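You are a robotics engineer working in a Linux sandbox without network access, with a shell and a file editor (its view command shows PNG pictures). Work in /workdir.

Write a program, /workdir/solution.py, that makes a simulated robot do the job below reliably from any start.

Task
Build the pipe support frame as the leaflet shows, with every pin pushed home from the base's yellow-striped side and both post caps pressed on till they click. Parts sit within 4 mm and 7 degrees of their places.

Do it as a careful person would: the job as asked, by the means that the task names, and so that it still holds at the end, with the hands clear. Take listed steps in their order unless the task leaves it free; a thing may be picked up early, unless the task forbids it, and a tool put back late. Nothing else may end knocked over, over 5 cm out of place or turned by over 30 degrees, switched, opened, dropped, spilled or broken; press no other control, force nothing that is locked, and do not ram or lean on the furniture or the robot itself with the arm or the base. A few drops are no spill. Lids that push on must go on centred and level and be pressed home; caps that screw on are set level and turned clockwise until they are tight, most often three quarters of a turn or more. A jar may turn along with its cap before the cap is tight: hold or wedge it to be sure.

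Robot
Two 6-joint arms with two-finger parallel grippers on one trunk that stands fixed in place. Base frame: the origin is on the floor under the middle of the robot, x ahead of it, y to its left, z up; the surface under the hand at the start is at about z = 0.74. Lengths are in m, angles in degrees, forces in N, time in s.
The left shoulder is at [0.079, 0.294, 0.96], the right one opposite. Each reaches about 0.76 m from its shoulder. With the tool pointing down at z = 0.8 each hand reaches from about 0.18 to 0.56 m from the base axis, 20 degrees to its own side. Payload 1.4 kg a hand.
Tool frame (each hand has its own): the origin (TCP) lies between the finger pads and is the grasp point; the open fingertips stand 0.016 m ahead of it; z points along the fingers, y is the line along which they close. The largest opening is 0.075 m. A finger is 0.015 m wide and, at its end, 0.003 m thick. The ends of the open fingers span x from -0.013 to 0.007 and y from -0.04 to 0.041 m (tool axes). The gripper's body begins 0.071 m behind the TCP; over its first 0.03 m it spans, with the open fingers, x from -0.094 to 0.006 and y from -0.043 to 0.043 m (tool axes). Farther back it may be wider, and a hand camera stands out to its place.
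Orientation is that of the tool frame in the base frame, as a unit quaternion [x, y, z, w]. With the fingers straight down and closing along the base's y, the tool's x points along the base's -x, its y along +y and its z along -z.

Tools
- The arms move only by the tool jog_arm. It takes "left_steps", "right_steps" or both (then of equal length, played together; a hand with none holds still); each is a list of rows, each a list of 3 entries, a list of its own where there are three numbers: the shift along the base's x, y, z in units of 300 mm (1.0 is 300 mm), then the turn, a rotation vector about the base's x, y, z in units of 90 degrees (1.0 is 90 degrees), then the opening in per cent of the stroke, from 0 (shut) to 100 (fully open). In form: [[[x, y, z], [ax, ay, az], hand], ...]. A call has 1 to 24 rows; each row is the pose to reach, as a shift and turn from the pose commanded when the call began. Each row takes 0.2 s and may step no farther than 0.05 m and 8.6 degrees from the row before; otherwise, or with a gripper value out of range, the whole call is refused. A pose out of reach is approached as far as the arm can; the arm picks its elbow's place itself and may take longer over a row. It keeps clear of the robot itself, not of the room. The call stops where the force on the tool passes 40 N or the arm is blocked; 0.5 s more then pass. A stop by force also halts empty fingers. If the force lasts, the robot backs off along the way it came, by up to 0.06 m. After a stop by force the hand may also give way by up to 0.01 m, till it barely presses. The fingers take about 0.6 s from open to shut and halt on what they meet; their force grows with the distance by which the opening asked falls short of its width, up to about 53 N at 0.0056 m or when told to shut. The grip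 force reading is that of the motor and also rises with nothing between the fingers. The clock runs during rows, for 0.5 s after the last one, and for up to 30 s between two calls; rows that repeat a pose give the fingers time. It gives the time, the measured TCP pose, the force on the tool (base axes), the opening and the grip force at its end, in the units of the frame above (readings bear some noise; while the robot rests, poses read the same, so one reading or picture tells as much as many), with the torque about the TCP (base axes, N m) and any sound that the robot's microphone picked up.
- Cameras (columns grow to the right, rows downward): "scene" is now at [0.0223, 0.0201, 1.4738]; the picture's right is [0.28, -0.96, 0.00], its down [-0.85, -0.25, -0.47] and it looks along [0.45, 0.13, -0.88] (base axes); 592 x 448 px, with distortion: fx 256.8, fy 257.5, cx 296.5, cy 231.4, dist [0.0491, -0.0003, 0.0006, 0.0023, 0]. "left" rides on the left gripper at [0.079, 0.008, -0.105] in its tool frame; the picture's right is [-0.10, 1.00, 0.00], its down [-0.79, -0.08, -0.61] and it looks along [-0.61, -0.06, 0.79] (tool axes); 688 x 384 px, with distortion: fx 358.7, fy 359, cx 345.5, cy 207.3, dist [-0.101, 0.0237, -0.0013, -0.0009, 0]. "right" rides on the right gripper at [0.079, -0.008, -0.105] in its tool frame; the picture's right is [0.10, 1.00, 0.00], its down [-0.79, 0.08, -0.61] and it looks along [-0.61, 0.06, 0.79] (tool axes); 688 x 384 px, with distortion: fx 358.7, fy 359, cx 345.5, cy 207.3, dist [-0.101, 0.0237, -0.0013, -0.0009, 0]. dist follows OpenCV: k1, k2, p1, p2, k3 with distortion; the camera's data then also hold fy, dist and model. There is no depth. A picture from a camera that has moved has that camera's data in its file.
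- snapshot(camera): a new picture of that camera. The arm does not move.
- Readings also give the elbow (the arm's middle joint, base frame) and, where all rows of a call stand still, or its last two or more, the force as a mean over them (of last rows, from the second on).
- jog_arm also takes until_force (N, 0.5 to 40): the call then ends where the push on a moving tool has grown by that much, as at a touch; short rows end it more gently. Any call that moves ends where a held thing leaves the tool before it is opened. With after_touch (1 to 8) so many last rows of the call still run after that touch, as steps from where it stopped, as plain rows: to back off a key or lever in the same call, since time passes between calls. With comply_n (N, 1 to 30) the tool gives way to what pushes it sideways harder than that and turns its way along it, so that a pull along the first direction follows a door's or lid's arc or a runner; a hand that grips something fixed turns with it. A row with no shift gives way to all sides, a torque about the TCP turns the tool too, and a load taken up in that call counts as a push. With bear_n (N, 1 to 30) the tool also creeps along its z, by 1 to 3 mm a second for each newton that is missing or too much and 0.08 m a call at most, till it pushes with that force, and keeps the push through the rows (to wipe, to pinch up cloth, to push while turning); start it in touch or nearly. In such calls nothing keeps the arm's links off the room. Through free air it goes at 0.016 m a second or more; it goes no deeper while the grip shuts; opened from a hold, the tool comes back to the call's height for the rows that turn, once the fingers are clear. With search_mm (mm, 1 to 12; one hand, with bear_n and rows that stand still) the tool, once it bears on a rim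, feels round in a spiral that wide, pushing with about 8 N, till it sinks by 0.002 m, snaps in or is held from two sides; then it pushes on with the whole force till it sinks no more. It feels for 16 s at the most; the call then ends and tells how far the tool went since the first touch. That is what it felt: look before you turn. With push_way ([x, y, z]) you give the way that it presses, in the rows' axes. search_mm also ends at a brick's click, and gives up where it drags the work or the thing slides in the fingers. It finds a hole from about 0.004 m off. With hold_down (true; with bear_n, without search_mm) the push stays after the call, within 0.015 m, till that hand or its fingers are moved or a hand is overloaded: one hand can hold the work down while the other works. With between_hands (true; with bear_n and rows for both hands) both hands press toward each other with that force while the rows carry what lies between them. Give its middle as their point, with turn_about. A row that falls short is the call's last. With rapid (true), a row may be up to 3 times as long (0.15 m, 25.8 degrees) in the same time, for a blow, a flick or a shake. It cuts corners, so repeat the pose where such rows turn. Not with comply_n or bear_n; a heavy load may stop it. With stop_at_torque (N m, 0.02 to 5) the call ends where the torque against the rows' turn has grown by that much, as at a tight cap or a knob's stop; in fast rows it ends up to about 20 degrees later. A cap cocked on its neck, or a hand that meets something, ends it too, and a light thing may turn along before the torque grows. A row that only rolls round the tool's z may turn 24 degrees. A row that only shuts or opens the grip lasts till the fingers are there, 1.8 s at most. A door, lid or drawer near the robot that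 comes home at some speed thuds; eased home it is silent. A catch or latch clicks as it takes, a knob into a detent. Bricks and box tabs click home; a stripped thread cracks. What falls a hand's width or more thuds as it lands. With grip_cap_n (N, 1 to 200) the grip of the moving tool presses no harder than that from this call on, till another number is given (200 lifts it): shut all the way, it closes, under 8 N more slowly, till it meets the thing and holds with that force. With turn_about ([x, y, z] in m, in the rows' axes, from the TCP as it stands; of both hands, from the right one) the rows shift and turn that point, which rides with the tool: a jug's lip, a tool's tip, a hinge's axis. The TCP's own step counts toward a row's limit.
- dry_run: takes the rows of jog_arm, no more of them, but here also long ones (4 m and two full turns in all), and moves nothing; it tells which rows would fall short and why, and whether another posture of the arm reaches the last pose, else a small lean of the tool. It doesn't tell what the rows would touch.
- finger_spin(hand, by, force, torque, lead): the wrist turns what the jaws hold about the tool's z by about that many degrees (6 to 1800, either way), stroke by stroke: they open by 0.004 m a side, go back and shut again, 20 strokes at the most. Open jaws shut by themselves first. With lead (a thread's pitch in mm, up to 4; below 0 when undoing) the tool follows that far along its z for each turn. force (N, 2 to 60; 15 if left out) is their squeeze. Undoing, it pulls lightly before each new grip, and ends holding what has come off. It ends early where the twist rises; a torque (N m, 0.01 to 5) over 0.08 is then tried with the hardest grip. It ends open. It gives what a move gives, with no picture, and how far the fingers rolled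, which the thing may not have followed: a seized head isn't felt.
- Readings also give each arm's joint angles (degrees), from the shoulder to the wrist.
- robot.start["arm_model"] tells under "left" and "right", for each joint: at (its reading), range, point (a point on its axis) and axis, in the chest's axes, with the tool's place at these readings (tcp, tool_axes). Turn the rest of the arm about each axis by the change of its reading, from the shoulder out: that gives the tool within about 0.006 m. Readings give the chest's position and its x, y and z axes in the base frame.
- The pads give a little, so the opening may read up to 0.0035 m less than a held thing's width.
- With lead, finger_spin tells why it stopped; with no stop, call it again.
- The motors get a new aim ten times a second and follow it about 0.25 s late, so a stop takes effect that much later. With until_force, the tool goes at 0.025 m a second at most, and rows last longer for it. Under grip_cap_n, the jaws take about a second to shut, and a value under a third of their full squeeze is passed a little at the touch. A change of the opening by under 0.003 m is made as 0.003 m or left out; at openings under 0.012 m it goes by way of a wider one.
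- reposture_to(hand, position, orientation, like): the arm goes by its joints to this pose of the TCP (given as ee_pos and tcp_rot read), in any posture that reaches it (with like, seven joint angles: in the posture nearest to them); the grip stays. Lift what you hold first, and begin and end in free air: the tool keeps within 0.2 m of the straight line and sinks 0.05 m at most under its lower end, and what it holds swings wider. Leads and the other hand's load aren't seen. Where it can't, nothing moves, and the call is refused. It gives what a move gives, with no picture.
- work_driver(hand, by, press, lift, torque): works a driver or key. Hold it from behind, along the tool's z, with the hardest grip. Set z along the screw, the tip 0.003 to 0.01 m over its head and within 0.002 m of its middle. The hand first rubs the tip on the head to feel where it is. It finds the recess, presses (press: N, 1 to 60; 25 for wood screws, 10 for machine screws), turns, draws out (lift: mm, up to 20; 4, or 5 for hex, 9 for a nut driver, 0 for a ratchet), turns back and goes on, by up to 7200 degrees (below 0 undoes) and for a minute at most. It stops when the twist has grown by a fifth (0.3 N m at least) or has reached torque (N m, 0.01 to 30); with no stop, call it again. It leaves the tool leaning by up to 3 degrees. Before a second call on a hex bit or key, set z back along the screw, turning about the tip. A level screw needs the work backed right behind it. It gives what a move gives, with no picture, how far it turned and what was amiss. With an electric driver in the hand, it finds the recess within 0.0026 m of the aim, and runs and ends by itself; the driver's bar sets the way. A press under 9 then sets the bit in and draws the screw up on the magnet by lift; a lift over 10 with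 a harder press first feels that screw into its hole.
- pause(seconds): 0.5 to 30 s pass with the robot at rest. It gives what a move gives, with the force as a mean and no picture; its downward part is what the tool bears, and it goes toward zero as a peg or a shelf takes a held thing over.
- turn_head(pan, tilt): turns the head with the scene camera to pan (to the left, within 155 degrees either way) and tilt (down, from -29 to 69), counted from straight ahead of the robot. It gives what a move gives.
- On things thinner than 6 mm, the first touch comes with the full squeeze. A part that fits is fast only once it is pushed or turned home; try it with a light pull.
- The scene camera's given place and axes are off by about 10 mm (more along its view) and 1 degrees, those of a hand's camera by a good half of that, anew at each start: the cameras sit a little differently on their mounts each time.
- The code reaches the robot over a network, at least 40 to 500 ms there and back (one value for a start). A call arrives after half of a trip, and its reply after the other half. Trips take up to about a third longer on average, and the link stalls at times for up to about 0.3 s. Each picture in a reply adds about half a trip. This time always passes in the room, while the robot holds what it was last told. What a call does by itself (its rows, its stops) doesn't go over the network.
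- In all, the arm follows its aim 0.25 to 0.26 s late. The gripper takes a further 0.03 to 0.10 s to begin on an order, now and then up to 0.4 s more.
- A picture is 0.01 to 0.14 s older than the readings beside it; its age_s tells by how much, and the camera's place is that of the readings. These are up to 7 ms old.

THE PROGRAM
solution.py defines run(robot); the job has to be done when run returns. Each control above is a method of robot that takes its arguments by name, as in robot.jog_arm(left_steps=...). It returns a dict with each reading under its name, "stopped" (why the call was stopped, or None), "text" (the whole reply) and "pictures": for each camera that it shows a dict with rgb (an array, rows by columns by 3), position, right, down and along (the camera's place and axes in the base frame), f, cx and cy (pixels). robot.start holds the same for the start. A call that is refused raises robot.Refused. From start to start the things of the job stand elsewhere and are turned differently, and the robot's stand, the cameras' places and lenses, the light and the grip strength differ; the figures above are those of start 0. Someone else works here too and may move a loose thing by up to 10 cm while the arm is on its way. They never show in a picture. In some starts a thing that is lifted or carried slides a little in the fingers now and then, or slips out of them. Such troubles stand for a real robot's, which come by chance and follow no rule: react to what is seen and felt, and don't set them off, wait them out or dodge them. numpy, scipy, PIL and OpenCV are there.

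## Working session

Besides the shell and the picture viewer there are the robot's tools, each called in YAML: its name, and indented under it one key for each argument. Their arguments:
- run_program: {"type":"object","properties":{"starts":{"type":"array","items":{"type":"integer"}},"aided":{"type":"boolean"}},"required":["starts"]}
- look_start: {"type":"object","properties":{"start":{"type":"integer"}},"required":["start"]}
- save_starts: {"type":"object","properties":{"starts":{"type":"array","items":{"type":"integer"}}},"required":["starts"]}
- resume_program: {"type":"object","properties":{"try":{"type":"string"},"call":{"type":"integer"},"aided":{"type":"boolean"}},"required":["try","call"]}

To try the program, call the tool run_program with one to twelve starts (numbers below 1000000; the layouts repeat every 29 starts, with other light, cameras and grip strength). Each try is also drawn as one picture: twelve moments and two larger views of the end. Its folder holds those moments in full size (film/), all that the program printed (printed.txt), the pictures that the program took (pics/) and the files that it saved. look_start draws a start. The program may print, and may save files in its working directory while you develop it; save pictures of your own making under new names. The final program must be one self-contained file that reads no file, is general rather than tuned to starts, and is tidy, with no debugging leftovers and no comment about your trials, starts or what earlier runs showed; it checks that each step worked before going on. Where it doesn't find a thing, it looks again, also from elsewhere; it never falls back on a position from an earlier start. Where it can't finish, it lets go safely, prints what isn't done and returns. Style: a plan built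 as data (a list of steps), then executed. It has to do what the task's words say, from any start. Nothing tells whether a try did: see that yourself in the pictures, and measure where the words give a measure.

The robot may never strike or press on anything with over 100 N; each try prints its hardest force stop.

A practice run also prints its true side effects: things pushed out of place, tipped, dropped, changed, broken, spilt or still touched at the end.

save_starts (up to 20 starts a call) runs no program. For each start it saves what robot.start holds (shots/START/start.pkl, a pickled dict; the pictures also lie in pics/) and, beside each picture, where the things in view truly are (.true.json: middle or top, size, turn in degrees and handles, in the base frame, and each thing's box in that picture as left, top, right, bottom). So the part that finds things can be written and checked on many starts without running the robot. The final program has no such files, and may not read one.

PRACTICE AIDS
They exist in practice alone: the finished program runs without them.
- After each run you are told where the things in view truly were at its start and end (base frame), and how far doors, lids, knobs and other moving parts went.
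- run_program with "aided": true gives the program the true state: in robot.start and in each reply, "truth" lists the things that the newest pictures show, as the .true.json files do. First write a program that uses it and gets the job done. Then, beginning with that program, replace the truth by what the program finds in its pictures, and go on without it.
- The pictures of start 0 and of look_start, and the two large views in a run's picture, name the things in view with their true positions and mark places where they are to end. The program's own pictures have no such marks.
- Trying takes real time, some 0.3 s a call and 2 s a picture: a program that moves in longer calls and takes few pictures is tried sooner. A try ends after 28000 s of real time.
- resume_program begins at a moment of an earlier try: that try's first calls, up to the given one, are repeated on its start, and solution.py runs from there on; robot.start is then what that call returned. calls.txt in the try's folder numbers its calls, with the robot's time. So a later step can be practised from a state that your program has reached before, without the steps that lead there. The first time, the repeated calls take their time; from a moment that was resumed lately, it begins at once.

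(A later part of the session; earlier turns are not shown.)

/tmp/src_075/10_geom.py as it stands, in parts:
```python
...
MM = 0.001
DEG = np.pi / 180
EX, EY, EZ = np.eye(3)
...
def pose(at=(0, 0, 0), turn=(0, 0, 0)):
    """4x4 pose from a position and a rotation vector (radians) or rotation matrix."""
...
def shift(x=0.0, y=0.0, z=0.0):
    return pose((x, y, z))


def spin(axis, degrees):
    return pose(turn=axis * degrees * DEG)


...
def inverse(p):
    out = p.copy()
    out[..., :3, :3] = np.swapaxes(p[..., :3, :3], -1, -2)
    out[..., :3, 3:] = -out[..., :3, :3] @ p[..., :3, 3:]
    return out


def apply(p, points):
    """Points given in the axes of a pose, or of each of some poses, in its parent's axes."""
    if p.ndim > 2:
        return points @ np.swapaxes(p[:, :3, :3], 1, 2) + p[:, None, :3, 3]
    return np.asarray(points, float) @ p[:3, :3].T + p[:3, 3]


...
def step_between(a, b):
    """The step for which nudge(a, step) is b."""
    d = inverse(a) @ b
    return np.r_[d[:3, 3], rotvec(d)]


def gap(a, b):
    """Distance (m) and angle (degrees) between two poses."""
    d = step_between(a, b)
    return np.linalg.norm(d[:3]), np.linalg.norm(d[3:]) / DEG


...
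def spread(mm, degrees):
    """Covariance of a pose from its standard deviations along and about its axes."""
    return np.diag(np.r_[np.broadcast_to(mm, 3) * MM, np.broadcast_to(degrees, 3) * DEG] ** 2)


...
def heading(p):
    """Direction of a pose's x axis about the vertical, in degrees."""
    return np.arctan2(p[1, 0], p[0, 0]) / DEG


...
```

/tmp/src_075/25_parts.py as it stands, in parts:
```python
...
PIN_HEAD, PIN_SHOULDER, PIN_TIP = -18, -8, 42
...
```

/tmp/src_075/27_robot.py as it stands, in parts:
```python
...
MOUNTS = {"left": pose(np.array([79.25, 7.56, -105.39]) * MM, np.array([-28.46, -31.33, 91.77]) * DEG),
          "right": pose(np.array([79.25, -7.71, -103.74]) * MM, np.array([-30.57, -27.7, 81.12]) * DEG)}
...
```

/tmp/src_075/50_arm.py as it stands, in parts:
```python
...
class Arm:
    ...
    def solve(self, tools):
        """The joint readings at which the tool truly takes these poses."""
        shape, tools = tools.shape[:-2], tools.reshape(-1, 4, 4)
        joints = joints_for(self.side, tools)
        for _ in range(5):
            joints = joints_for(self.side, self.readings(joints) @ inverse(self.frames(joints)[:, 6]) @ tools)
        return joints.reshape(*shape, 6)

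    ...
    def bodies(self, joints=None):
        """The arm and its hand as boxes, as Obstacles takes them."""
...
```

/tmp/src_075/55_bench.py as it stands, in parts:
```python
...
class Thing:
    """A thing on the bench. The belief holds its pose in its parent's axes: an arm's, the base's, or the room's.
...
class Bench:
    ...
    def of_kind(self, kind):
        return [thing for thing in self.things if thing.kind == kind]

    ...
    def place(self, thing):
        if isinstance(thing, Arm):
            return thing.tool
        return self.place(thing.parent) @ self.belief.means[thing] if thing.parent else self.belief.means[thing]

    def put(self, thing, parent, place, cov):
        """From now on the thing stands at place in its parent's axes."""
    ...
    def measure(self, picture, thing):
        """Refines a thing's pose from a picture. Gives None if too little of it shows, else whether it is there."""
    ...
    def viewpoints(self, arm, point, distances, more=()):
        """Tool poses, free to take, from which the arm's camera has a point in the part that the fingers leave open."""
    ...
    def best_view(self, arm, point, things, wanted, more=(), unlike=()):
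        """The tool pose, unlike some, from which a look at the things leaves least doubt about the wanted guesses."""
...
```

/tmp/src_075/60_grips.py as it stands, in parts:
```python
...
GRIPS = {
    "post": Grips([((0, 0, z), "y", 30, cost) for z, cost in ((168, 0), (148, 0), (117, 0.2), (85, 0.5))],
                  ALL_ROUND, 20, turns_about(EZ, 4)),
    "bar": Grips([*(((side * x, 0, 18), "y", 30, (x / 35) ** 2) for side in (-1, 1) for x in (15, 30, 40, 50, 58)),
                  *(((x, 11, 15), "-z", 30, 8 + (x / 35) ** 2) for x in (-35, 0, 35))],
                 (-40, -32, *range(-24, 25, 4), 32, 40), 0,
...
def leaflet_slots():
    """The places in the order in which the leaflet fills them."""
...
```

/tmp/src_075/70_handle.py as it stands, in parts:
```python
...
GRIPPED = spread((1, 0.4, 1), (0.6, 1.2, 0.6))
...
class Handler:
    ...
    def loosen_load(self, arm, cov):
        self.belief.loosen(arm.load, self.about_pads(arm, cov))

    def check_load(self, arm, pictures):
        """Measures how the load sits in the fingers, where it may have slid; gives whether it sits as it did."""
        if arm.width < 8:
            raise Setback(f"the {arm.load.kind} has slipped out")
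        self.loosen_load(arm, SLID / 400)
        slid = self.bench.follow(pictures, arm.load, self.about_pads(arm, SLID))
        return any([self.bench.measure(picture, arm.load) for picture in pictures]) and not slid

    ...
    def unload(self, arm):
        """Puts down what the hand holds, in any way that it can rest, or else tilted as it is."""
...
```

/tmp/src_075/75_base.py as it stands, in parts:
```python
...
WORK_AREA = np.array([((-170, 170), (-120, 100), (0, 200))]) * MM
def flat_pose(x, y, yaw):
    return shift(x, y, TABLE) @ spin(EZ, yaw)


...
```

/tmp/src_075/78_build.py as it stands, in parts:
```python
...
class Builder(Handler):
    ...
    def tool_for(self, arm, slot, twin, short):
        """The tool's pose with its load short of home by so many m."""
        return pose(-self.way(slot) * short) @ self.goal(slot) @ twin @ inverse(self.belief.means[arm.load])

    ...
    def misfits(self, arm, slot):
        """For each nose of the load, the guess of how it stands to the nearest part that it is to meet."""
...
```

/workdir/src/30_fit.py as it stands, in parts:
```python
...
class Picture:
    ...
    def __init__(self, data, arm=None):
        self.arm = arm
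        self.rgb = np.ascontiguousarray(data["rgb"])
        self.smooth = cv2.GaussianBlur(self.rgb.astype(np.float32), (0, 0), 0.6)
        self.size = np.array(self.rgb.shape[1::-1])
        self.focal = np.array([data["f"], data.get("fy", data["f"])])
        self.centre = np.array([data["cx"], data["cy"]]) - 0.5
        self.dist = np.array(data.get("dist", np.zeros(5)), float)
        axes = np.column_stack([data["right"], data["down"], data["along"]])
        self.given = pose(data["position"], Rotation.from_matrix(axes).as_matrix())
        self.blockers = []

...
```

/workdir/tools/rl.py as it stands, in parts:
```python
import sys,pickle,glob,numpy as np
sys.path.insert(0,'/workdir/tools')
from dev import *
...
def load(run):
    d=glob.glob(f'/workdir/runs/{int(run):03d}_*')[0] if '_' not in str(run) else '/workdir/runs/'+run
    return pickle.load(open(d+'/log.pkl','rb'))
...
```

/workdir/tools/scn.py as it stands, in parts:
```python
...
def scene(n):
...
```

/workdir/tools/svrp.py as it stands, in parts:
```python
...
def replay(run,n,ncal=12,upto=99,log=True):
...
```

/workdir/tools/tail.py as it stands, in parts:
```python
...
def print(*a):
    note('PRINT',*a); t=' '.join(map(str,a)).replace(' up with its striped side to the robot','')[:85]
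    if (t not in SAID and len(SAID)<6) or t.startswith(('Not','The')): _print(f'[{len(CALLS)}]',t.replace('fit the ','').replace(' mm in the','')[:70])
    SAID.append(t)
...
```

```bash
cd /workdir; cat > /tmp/t3.py <<'E'
import sys; sys.path.insert(0,'/workdir/tools')
from scn import *
np.set_printoptions(precision=3)
B=scene(5); b=B.bench
base=b.base; b.put(base,None,flat_pose(0.449,0.060,-98),spread(1,1))
posts=b.of_kind('post')
for s,p in zip(B.slots[:2],posts): s.part=p; b.put(p,base,s.place,spread(1,1))
s=B.slots[2]; G=GRIPS['pin']; L,R=b.arms
pin=b.of_kind('pin')[3]
J=json.load(open('runs/076_start527/pics/312_left.json'))
cam=pose(J['position'],np.array([J['right'],J['down'],J['along']]).T)
tool=cam@inverse(MOUNTS['left'])
B.work_area=[(b.place(base),WORK_AREA)]
B.set_down=lambda arm,place: print('   set down',place[:3,3],round(heading(place)))
for h in (36+1,36+2,36+3):
  b.put(pin,L,inverse(G.holds[h]),GRIPPED); L.width=17; L.opening=0
  for tw in (-60,-70):
    twin=spin(EX,tw)
    T=B.tool_for(L,s,twin,s.travel+9*MM); L.joints=L.command=L.solve(T)
    point=apply(b.place(pin),np.array([PIN_TIP,0,0])*MM)
    later=L.bodies(L.solve(B.tool_for(L,s,twin,0)))
    print(h,tw,gap(T,tool),L.joints.round(0),[len(b.viewpoints(R,point,(0.17,0.23,0.31),later)) for _ in range(3)],b.best_view(R,point,[pin,base],B.misfits(L,s),later) is not None)
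  for dz in (0,3,6,9):
    b.put(pin,L,shift(z=-dz*MM)@inverse(G.holds[h]),GRIPPED)
    t=time.time()
    try: B.unload(L)
    except Setback as e: print('  ',dz,e,round(time.time()-t))
E
tools/py /tmp/t3.py; cat src/75_base*
```

```text
37 -60 (np.float64(0.027150106331098437), np.float64(128.44066151064985)) [  -5.   34.  152.  -23.   30. -171.] [5, 6, 6] True
37 -70 (np.float64(0.02867520493899413), np.float64(138.4032759469205)) [  -8.   41.  149.  -26.   19. -171.] [8, 5, 6] True
   set down [0.31  0.18  0.747] -90
   set down [0.31  0.18  0.747] -90
   set down [0.31  0.18  0.747] -90
   9 no place to put the pin down 5
38 -60 (np.float64(0.026975988525294953), np.float64(128.84123321032408)) [ -6.  35. 138.  12.  30. 168.] [6, 7, 6] True
38 -70 (np.float64(0.028521733718982582), np.float64(138.8233223202109)) [ -9.  44. 132.  22.  21. 158.] [7, 7, 6] True
   set down [0.31  0.18  0.747] -90
   set down [0.31  0.18  0.747] -90
   set down [0.31  0.18  0.747] -90
   9 no place to put the pin down 5
39 -60 (np.float64(0.02671358632249002), np.float64(129.65754386537725)) [ -7.  41. 124.  39.  33. 152.] [6, 6, 8] True
39 -70 (np.float64(0.028264465419499334), np.float64(139.56977298078078)) [ -9.  51. 117.  51.  26. 138.] [7, 6, 7] True
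   set down [0.31  0.18  0.747] -90
   set down [0.31  0.18  0.747] -90
   set down [0.31  0.18  0.747] -90
   9 no place to put the pin down 5


# ---------------------------------------------------------------- sliding the base into a good place

SOCKET_HOLDS = [(side, shift(side * POST_X * MM, 0, 0.046) @ tool_turn(turn, lean) @ pose(-PAD),
                 ((lean - 10) / 40) ** 2)
                for side in (-1, 1) for turn in (0, 90, 180, 270) for lean in (-10, 10, 30, 45)]
SOCKET_OPENING = 2 * SOCKET_HALF + 20
BERTH = 0.012
FOOTPRINT = np.array([((-140, 140), (-55, 55), (0, 200))]) * MM
WORK_AREA = np.array([((-170, 170), (-120, 100), (0, 200))]) * MM


def flat_pose(x, y, yaw):
    return shift(x, y, TABLE) @ spin(EZ, yaw)


def flat_line(*corners):
    """Poses on the table through some corners (x, y, yaw), close together."""
    legs = [np.linspace(a, b, 2 + int(np.linalg.norm((b - a) / [0.012, 0.012, 6])))[1:]
            for a, b in zip(np.array(corners), np.array(corners[1:]))]
    return np.array([flat_pose(*point) for point in np.vstack([corners[:1], *legs])])


def beads_of(arm, joints):
    """Balls that cover an arm and its hand at each posture: their middles and their radii."""
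    frames = arm.frames(joints)
    hand = [(6, np.array(lattice((-70, -15), (-22, 22), [-65]) + [(-15, 0, -15)]) * MM, 0.036)]
    parts = [(joint, points[::2], radius) for joint, points, radius in arm.limbs] + hand
    middles = [apply(frames[:, joint], points) for joint, points, _ in parts]
    return np.hstack(middles), np.hstack([[radius] * len(points) for _, points, radius in parts])


@dataclass
class Haul:
    """A stretch of the base's way, with each arm's hold in the base's axes."""
    path: np.ndarray
    holds: dict


class Mover:
    """Slides the heavy base over the table, one hand on each socket."""

    def __init__(self, bench, base):
        self.bench, self.base = bench, base

    def stands_at(self, site):
        distance, angle = gap(self.bench.place(self.base), flat_pose(*site))
        return distance < 0.012 and angle < 4

    def hauls(self, path):
        """Splits a way into the fewest stretches that the hands can do without a new grip, or gives None."""
        obstacles = self.bench.obstacles(but=[self.base, *(thing for thing in self.bench.things if thing.loose)])
        tools = path @ np.array([hold for _, hold, _ in SOCKET_HOLDS])[:, None]
        sweeps = np.stack([tools, shift(z=0.035) @ tools], axis=2).reshape(-1, 2, 4, 4)
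        left, right = self.bench.arms
        costs = [arm.rate(sweeps, obstacles, SOCKET_OPENING, 0.012, 0.03).reshape(tools.shape[:2])
                 for arm in (left, right)]
        balls = [[beads_of(arm, arm.solve(run)) if np.isfinite(cost).any() else None for run, cost in zip(tools, rated)]
                 for arm, rated in zip((left, right), costs)]
        pairs = {}
        for (i, a), (j, b) in itertools.product(enumerate(SOCKET_HOLDS), repeat=2):
            cost = costs[0][i] + costs[1][j] + a[2] + b[2]
            live = np.isfinite(cost)
            if a[0] != b[0] and live.any():
                (here, near), (there, far) = balls[0][i], balls[1][j]
                distances = np.linalg.norm(here[live, :, None] - there[live, None], axis=3)
                apart = (distances - near[:, None] - far).min(axis=(1, 2))
                cost[live] += np.where(apart > 0.025, np.clip(2 - apart / 0.03, 0, None), np.inf)
                pairs[i, j] = cost
        best = {0: (0, [])}
        for start in range(len(path) - 1):
            for (i, j), cost in pairs.items() if start in best else ():
                worst = np.maximum.accumulate(cost[start:])
                for end in start + 1 + np.flatnonzero(np.isfinite(worst[1:])):
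                    total = best[start][0] + 5 + worst[end - start]
                    if total < best.get(end, (np.inf,))[0]:
                        haul = Haul(path[start:end + 1], {left: SOCKET_HOLDS[i][1], right: SOCKET_HOLDS[j][1]})
                        best[end] = total, best[start][1] + [haul]
        return best.get(len(path) - 1, (np.inf, None))

    def plan(self, goal):
        """The hauls that bring the base to goal (x, y, yaw), turning it on a free patch where need be, or None."""
        place = self.bench.place(self.base)
        start = np.array([*place[:2, 3], heading(place)])
        least = min(BERTH, self.bench.gap_to_fixtures(self.base, np.array([place, flat_pose(*goal)])) - 2 * MM)
        turn, ways = wrap(goal[2] - start[2]), []
        for yaw in start[2] + np.array([turn, turn - 360 * np.sign(turn)][:1 + (abs(turn) > 120)]):
            end = (*goal[:2], yaw)
            ways.append(flat_line(start, end))
            for x, y in itertools.product((0.34, 0.37, 0.4, 0.43), goal[1] + np.array([-0.06, -0.03, 0, 0.03, 0.06])):
                ways.append(flat_line(start, (x, y, start[2]), (x, y, yaw), end))
        ways = [(len(path) / 8 + 2 * len(self.bench.loose_in([(step, FOOTPRINT) for step in path])), path)
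                for path in ways if self.bench.gap_to_fixtures(self.base, path) > least]
        plans = []
        for cost, path in sorted(ways, key=lambda way: way[0]):
            more, hauls = self.hauls(path)
            if hauls:
                plans.append((cost + more, hauls))
            if len(plans) == 3:
                break
        return min(plans, key=lambda plan: plan[0])[1] if plans else None

    def swept(self, hauls):
        """The boxes that the base and the hands pass through."""
        bodies = [(step, FOOTPRINT) for haul in hauls for step in haul.path]
        for haul in hauls:
            for arm, hold in haul.holds.items():
                bodies += arm.swept(haul.path[::2] @ hold)
        return bodies

    def felt(self, haul):
        """The base's pose on the table, (x, y, yaw), as the hands that hold it tell."""
        own = np.array([apply(hold, PAD) for hold in haul.holds.values()])
        pads = np.array([apply(arm.tool, PAD) for arm in haul.holds])
        yaw = (np.arctan2(*(pads[1] - pads[0])[1::-1]) - np.arctan2(*(own[1] - own[0])[1::-1])) / DEG
        return np.array([*pads.mean(axis=0)[:2], yaw])

    def lead(self, haul, path):
        """Leads both hands along the base's path. One that comes to bear down on it, and so brakes it, is raised."""
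        reply = self.bench.jog({arm: arm.solve(path @ hold) for arm, hold in haul.holds.items()}, touching=True)
        for arm, hold in haul.holds.items():
            haul.holds[arm] = shift(z=0.5 * MM * max(arm.push(reply, -EZ), 0)) @ hold

    def haul(self, haul):
        """Grips both sockets, slides the base along a stretch, and lets go."""
        bench, base = self.bench, self.base
        for arm in bench.arms:
            arm.park()
        for arm, hold in haul.holds.items():
            arm.reopen(STROKE)
            arm.travel(shift(z=0.035) @ bench.place(base) @ hold)
            self.find_again(arm)
        for arm, hold in haul.holds.items():
            arm.opening = SOCKET_OPENING
            arm.retreat = shift(z=0.035) @ bench.place(base) @ hold
            arm.glide(arm.retreat)
            arm.settle(bench.place(base) @ hold, 1.5)
        for arm in haul.holds:
            arm.set_grip(0, touching=True)
            if abs(arm.width - 2 * SOCKET_HALF) > 5:
                raise Setback("the fingers miss the base's socket")
        path = haul.path.copy()
        fade = np.linspace(1, 0, len(path))[:, None] * step_between(path[0], bench.place(base))
        path = np.array([nudge(step, off) for step, off in zip(path, fade)])
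        try:
            self.lead(haul, np.array([step for a, b in zip(path, path[1:]) for step in line_between(a, b, 5, 2.1)]))
            aim = path[-1]
            for _ in range(4):
                miss = step_between(flat_pose(*self.felt(haul)), path[-1]) * [1, 1, 0, 0, 0, 1]
                if np.linalg.norm(miss[:3]) < 3 * MM and abs(miss[5]) < 1.5 * DEG:
                    break
                aim, before = nudge(aim, 0.8 * miss), aim
                self.lead(haul, line_between(before, aim, 4, 2))
        finally:
            bench.put(base, None, flat_pose(*self.felt(haul)), spread((4, 4, 0.2), (0.05, 0.05, 2)))
            for arm in haul.holds:
                arm.retreat = shift(z=0.035) @ arm.tool
                arm.swing(arm.joints, touching=True, rows=3)
        for arm in haul.holds:
            arm.set_grip(SOCKET_OPENING)
            arm.back_out()
        for arm in haul.holds:
            arm.set_grip(STROKE)
            bench.look(arm, base, NUDGED / 9)

    def find_again(self, arm):
        before = self.bench.place(self.base)
        if not self.bench.look(arm, self.base, NUDGED / 4) or gap(before, self.bench.place(self.base))[0] > 0.02:
            self.base.credit = 0
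            raise Setback("the base isn't where it was")
```

```bash
cd /workdir; sed -i 's/for tw in (-60,-70)/for tw in (60,70)/; s/for dz in (0,3,6,9)/for dz in (0,4,7)/' /tmp/t3.py; tools/py /tmp/t3.py; P=runs/076_start527/pics; for n in 401 404 420 422 433 436 450 454 465 472; do cat $P/${n}_left.json | cut -c1-150; echo; done
```

```text
37 60 (np.float64(0.009866940425152824), np.float64(12.286239457634172)) [  53.   49.  113.   53.  145. -128.] [0, 0, 0] False
37 70 (np.float64(0.011316993622218623), np.float64(9.261480273961501)) [  54.   59.  104.   68.  149. -117.] [0, 0, 0] False
   set down [0.31  0.18  0.747] -90
   set down [0.31  0.18  0.747] -90
   set down [0.31  0.18  0.747] -90
38 60 (np.float64(0.00911461052808575), np.float64(10.788827872848138)) [  51.   53.  102.   67.  138. -123.] [0, 0, 0] False
38 70 (np.float64(0.010678347928979235), np.float64(6.42758719987927)) [  53.   63.   94.   81.  141. -113.] [0, 0, 0] False
   set down [0.31  0.18  0.747] -90
   set down [0.31  0.18  0.747] -90
   set down [0.31  0.18  0.747] -90
39 60 (np.float64(0.008538329849924796), np.float64(16.772248268376988)) [  49.   58.   91.   79.  131. -120.] [0, 0, 0] False
39 70 (np.float64(0.010181654186965289), np.float64(14.024332299749082)) [  51.   68.   82.   92.  134. -110.] [0, 0, 0] False
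   set down [0.31  0.18  0.747] -90
   set down [0.31  0.18  0.747] -90
   set down [0.31 0.18 0.75] 82
{"position": [0.406, 0.0458, 0.8362], "right": [-0.0461, -0.3298, -0.943], "down": [-0.9421, -0.2993, 0.1508], "along": [-0.332, 0.8953, -0.2969], "f"

{"position": [0.408, 0.0458, 0.833], "right": [-0.04, -0.332, -0.9425], "down": [-0.9416, -0.303, 0.1468], "along": [-0.3343, 0.8932, -0.3004], "f": 3

{"position": [0.4066, 0.0437, 0.8289], "right": [-0.0535, -0.3224, -0.9451], "down": [-0.9387, -0.3065, 0.1576], "along": [-0.3404, 0.8957, -0.2863], 

{"position": [0.4103, 0.0441, 0.8319], "right": [-0.0485, -0.3244, -0.9446], "down": [-0.9373, -0.312, 0.1553], "along": [-0.3451, 0.893, -0.2889], "f

{"position": [0.406, 0.0461, 0.834], "right": [-0.0462, -0.3152, -0.9479], "down": [-0.9389, -0.3101, 0.1489], "along": [-0.341, 0.8969, -0.2817], "f"

{"position": [0.4077, 0.0442, 0.8325], "right": [-0.0418, -0.3201, -0.9464], "down": [-0.9423, -0.3026, 0.1439], "along": [-0.3324, 0.8978, -0.289], "

{"position": [0.4092, 0.0457, 0.8298], "right": [-0.0248, -0.3259, -0.9451], "down": [-0.9417, -0.3096, 0.1315], "along": [-0.3355, 0.8933, -0.2993], 

{"position": [0.4105, 0.0445, 0.8292], "right": [-0.0355, -0.3084, -0.9506], "down": [-0.9341, -0.3278, 0.1413], "along": [-0.3552, 0.893, -0.2764], "

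{"position": [0.4073, 0.0495, 0.8309], "right": [-0.0461, -0.2938, -0.9548], "down": [-0.9386, -0.3143, 0.142], "along": [-0.3418, 0.9027, -0.2612], "

{"position": [0.4096, 0.0459, 0.8298], "right": [-0.0318, -0.2926, -0.9557], "down": [-0.9358, -0.3271, 0.1313], "along": [-0.3511, 0.8985, -0.2634], 
```

```bash
cd /workdir; sed -n 1,40p tools/svrp.py; grep -n "class Picture" -A32 src/30_fit.py
```

```text
# replays a run's survey pictures offline: svrp.py RUNDIR START last_calibration_picture last_picture
from scn import *
import os
def replay(run,n,ncal=12,upto=99,log=True):
    b=Bench(FakeRobot(n)); S=Surveyor(b); D=f'/workdir/runs/{run}/pics/'
    mount={a:inverse(a.reading)@b.lenses[a.name].given for a in b.arms}
    F={int(os.path.basename(f).split('_')[0]):f[:-4] for f in glob.glob(D+'*.png')}; ids=sorted(i for i in F if i>0)
    def pic(i):
        a=None if F[i].endswith('scene') else b.arms[F[i].endswith('right')]
        p=Picture(dict(json.load(open(F[i]+'.json')),rgb=cv2.imread(F[i]+'.png')[...,::-1]),a); p.id=i
        for o in b.arms: o.joints=o.command=o.solve(o.parking)
        if a:
            r=p.given@inverse(mount[a]); a.take_in({a.name+'_ee_pos':r[:3,3],a.name+'_tcp_rot':Rotation.from_matrix(r[:3,:3]).as_quat(),a.name+'_width':.075}); a.command=a.joints
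        b.lenses[a.name if a else 'scene']=p; return p
    _a=S.appraise
    def appraise(s,t,lie,place):
        r=_a(s,t,lie,place)
        if log and t.kind=='base' and r:
            P=s.camera@r.found.place; print('     ',s.picture.id,P[:2,3].round(3)*1000,f'yaw {heading(P):.0f} sup {r.found.support:.2f} n{r.found.points} rate {np.round(s.rate(t,P),2)} lead {s.lead(t,P):.2f} worth {r.worth:.2f} sure {r.sure}')
        return r
    S.appraise=appraise
    def show(i):
        for t in b.of_kind('base'): print(i,'base',b.place(t)[:2,3]*1000,round(heading(b.place(t))),'credit',t.credit)
    s=S.sight(pic(ids[0])); S.map_table(s); S.scan(s,['rack']); S.fence_off(); S.scan(s); show(ids[0])
    P={a:[] for a in b.arms}
    for k,i in enumerate(ids[1:1+ncal]):
        p=pic(i); P[p.arm].append(p)
        for t in sorted(b.things,key=lambda t:t.kind!='base'):
            if t.kind in LANDMARKS: b.measure(p,t)
        if k%6==5: b.measure_hand(p.arm,P[p.arm])
    show('cal')
    for i in ids[1+ncal:]:
        if i>upto: break
        p=pic(i)
        for t in b.things:
            if t.credit>0 and t.kind!='leaflet': b.measure(p,t)
        S.scan(S.sight(p),[k for k in ORDER if k!='leaflet']); show(i)
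    return b,S,pic,ids
if __name__=='__main__': replay(sys.argv[1],int(sys.argv[2]),12,int(sys.argv[3]))
5:class Picture:
6-    """A camera's picture, with the lens model and the solids that stand in the way."""
7-
8-    def __init__(self, data, arm=None):
9-        self.arm = arm
10-        self.rgb = np.ascontiguousarray(data["rgb"])
11-        self.smooth = cv2.GaussianBlur(self.rgb.astype(np.float32), (0, 0), 0.6)
12-        self.size = np.array(self.rgb.shape[1::-1])
13-        self.focal = np.array([data["f"], data.get("fy", data["f"])])
14-        self.centre = np.array([data["cx"], data["cy"]]) - 0.5
15-        self.dist = np.array(data.get("dist", np.zeros(5)), float)
16-        axes = np.column_stack([data["right"], data["down"], data["along"]])
17-        self.given = pose(data["position"], Rotation.from_matrix(axes).as_matrix())
18-        self.blockers = []
19-
20-    def project(self, points):
21-        depth = np.maximum(points[..., 2], 1e-3)
22-        x, y = points[..., 0] / depth, points[..., 1] / depth
23-        k1, k2, p1, p2, k3 = self.dist
24-        r2 = np.minimum(x * x + y * y, 4.0)
25-        radial = 1 + r2 * (k1 + r2 * (k2 + r2 * k3))
26-        return np.stack([x * radial + 2 * p1 * x * y + p2 * (r2 + 2 * x * x),
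27-                         y * radial + 2 * p2 * x * y + p1 * (r2 + 2 * y * y)], axis=-1) * self.focal + self.centre
28-
29-    def rays(self, pixels):
30-        matrix = np.array([[self.focal[0], 0, self.centre[0]], [0, self.focal[1], self.centre[1]], [0, 0, 1]])
31-        flat = cv2.undistortPoints(np.asarray(pixels, float).reshape(-1, 1, 2), matrix, self.dist)[:, 0]
32-        return np.column_stack([flat, np.ones(len(flat))])
33-
34-    def shows(self, points, border=4):
35-        """Which points (camera axes) lie in the picture with nothing known in front of them."""
36-        pixels = self.project(points)
37-        keep = (points[:, 2] > 0.02) & (pixels > border).all(1) & (pixels < self.size - 1 - border).all(1)
```

save_starts:
  starts: [527,532,538]

```text
shots/527: start.pkl, pics/000_scene.true.json, pics/000_right.true.json, pics/000_left.true.json
shots/532: start.pkl, pics/000_scene.true.json, pics/000_right.true.json, pics/000_left.true.json
shots/538: start.pkl, pics/000_scene.true.json, pics/000_right.true.json, pics/000_left.true.json
```

```bash
cd /workdir; cat > /tmp/t4.py <<'E'
import sys; sys.path.insert(0,'/workdir/tools')
from svrp import *
b,S,pic,ids=replay('076_start527',527,12,0,log=False)
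b.caution=1
B=Builder(b,leaflet_slots()); L,R=b.arms
base=b.base; b.put(base,None,flat_pose(0.449,0.060,-98),spread(1,1))
for s,p in zip(B.slots[:2],b.of_kind('post')): s.part=p; b.put(p,base,s.place,spread(1,1))
B.work_area=[(b.place(base),WORK_AREA)]
G=GRIPS['pin']; pin=Thing('pin'); H=inverse(G.holds[38])
b.put(pin,L,H,spread(0,0)); B.loosen_load(L,GRIPPED)
B.set_down=lambda arm,place: print('   set down',place[:3,3]*1000,round(heading(place)))
for k,i in enumerate([i for i in ids if i>=304]):
    p=pic(i); L.width=17; L.opening=0
    seen=b.measure(p,base)
    st=B.check_load(L,[p]); s=step_between(H,b.belief.means[pin]); print(i,seen,st,s[:3]*1000,s[3:]/DEG)
    if k>1 and k%2==0: B.loosen_load(L,GRIPPED)
try: B.unload(L)
except Setback as e: print(e)
E
tools/py /tmp/t4.py
```

```text
8 base [356.3  38.1] -87 credit 0
cal base [364.5  39.5] -88 credit 0
304 None True [-0.8 -0.2  0.1] [-0.1 -0.1  0.2]
309 None True [-0.5 -0.3  0.7] [-0.1  0.3  0.2]
312 None True [-0.3 -0.4  1.2] [-0.1  0.4  0.2]
322 None True [ 0.  -0.5  1.7] [-0.2  0.9  0.1]
324 None True [ 0.3 -0.6  2.2] [-0.2  0.8  0.1]
338 None True [ 0.5 -0.7  2.8] [-0.2  0.4  0.1]
340 None True [ 0.8 -0.7  3.5] [-0.2 -0.1  0. ]
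359 None True [ 1.1 -0.8  4.2] [-0.3 -0.5 -0.1]
361 None True [ 1.4 -0.9  4.9] [-0.3 -1.1 -0.1]
379 None True [ 1.8 -0.9  5.8] [-0.3 -1.6 -0.2]
383 None True [ 2.  -0.9  6.2] [-0.4 -1.9 -0.2]
401 None True [ 2.  -1.   6.3] [-0.6 -1.8 -0.1]
404 None True [ 2.2 -1.   6.7] [-0.7 -2.2 -0.1]
420 None True [ 2.3 -1.1  7.1] [-0.8 -2.6 -0.1]
422 None True [ 2.1 -1.   6.7] [-1.  -2.3 -0.1]
433 None True [ 2.  -1.   6.4] [-1.1 -1.9 -0.1]
436 None True [ 2.2 -1.   6.9] [-1.2 -2.3 -0.2]
450 None True [ 2.3 -1.1  7.1] [-1.3 -3.  -0.2]
454 None True [ 2.3 -1.1  7.2] [-1.6 -3.  -0.2]
465 None True [ 2.6 -1.1  8. ] [-1.4 -2.8 -0.8]
472 None True [ 3.  -1.1  8.8] [-1.4 -3.2 -0.8]
   set down [310.  180.  746.9] -90
```

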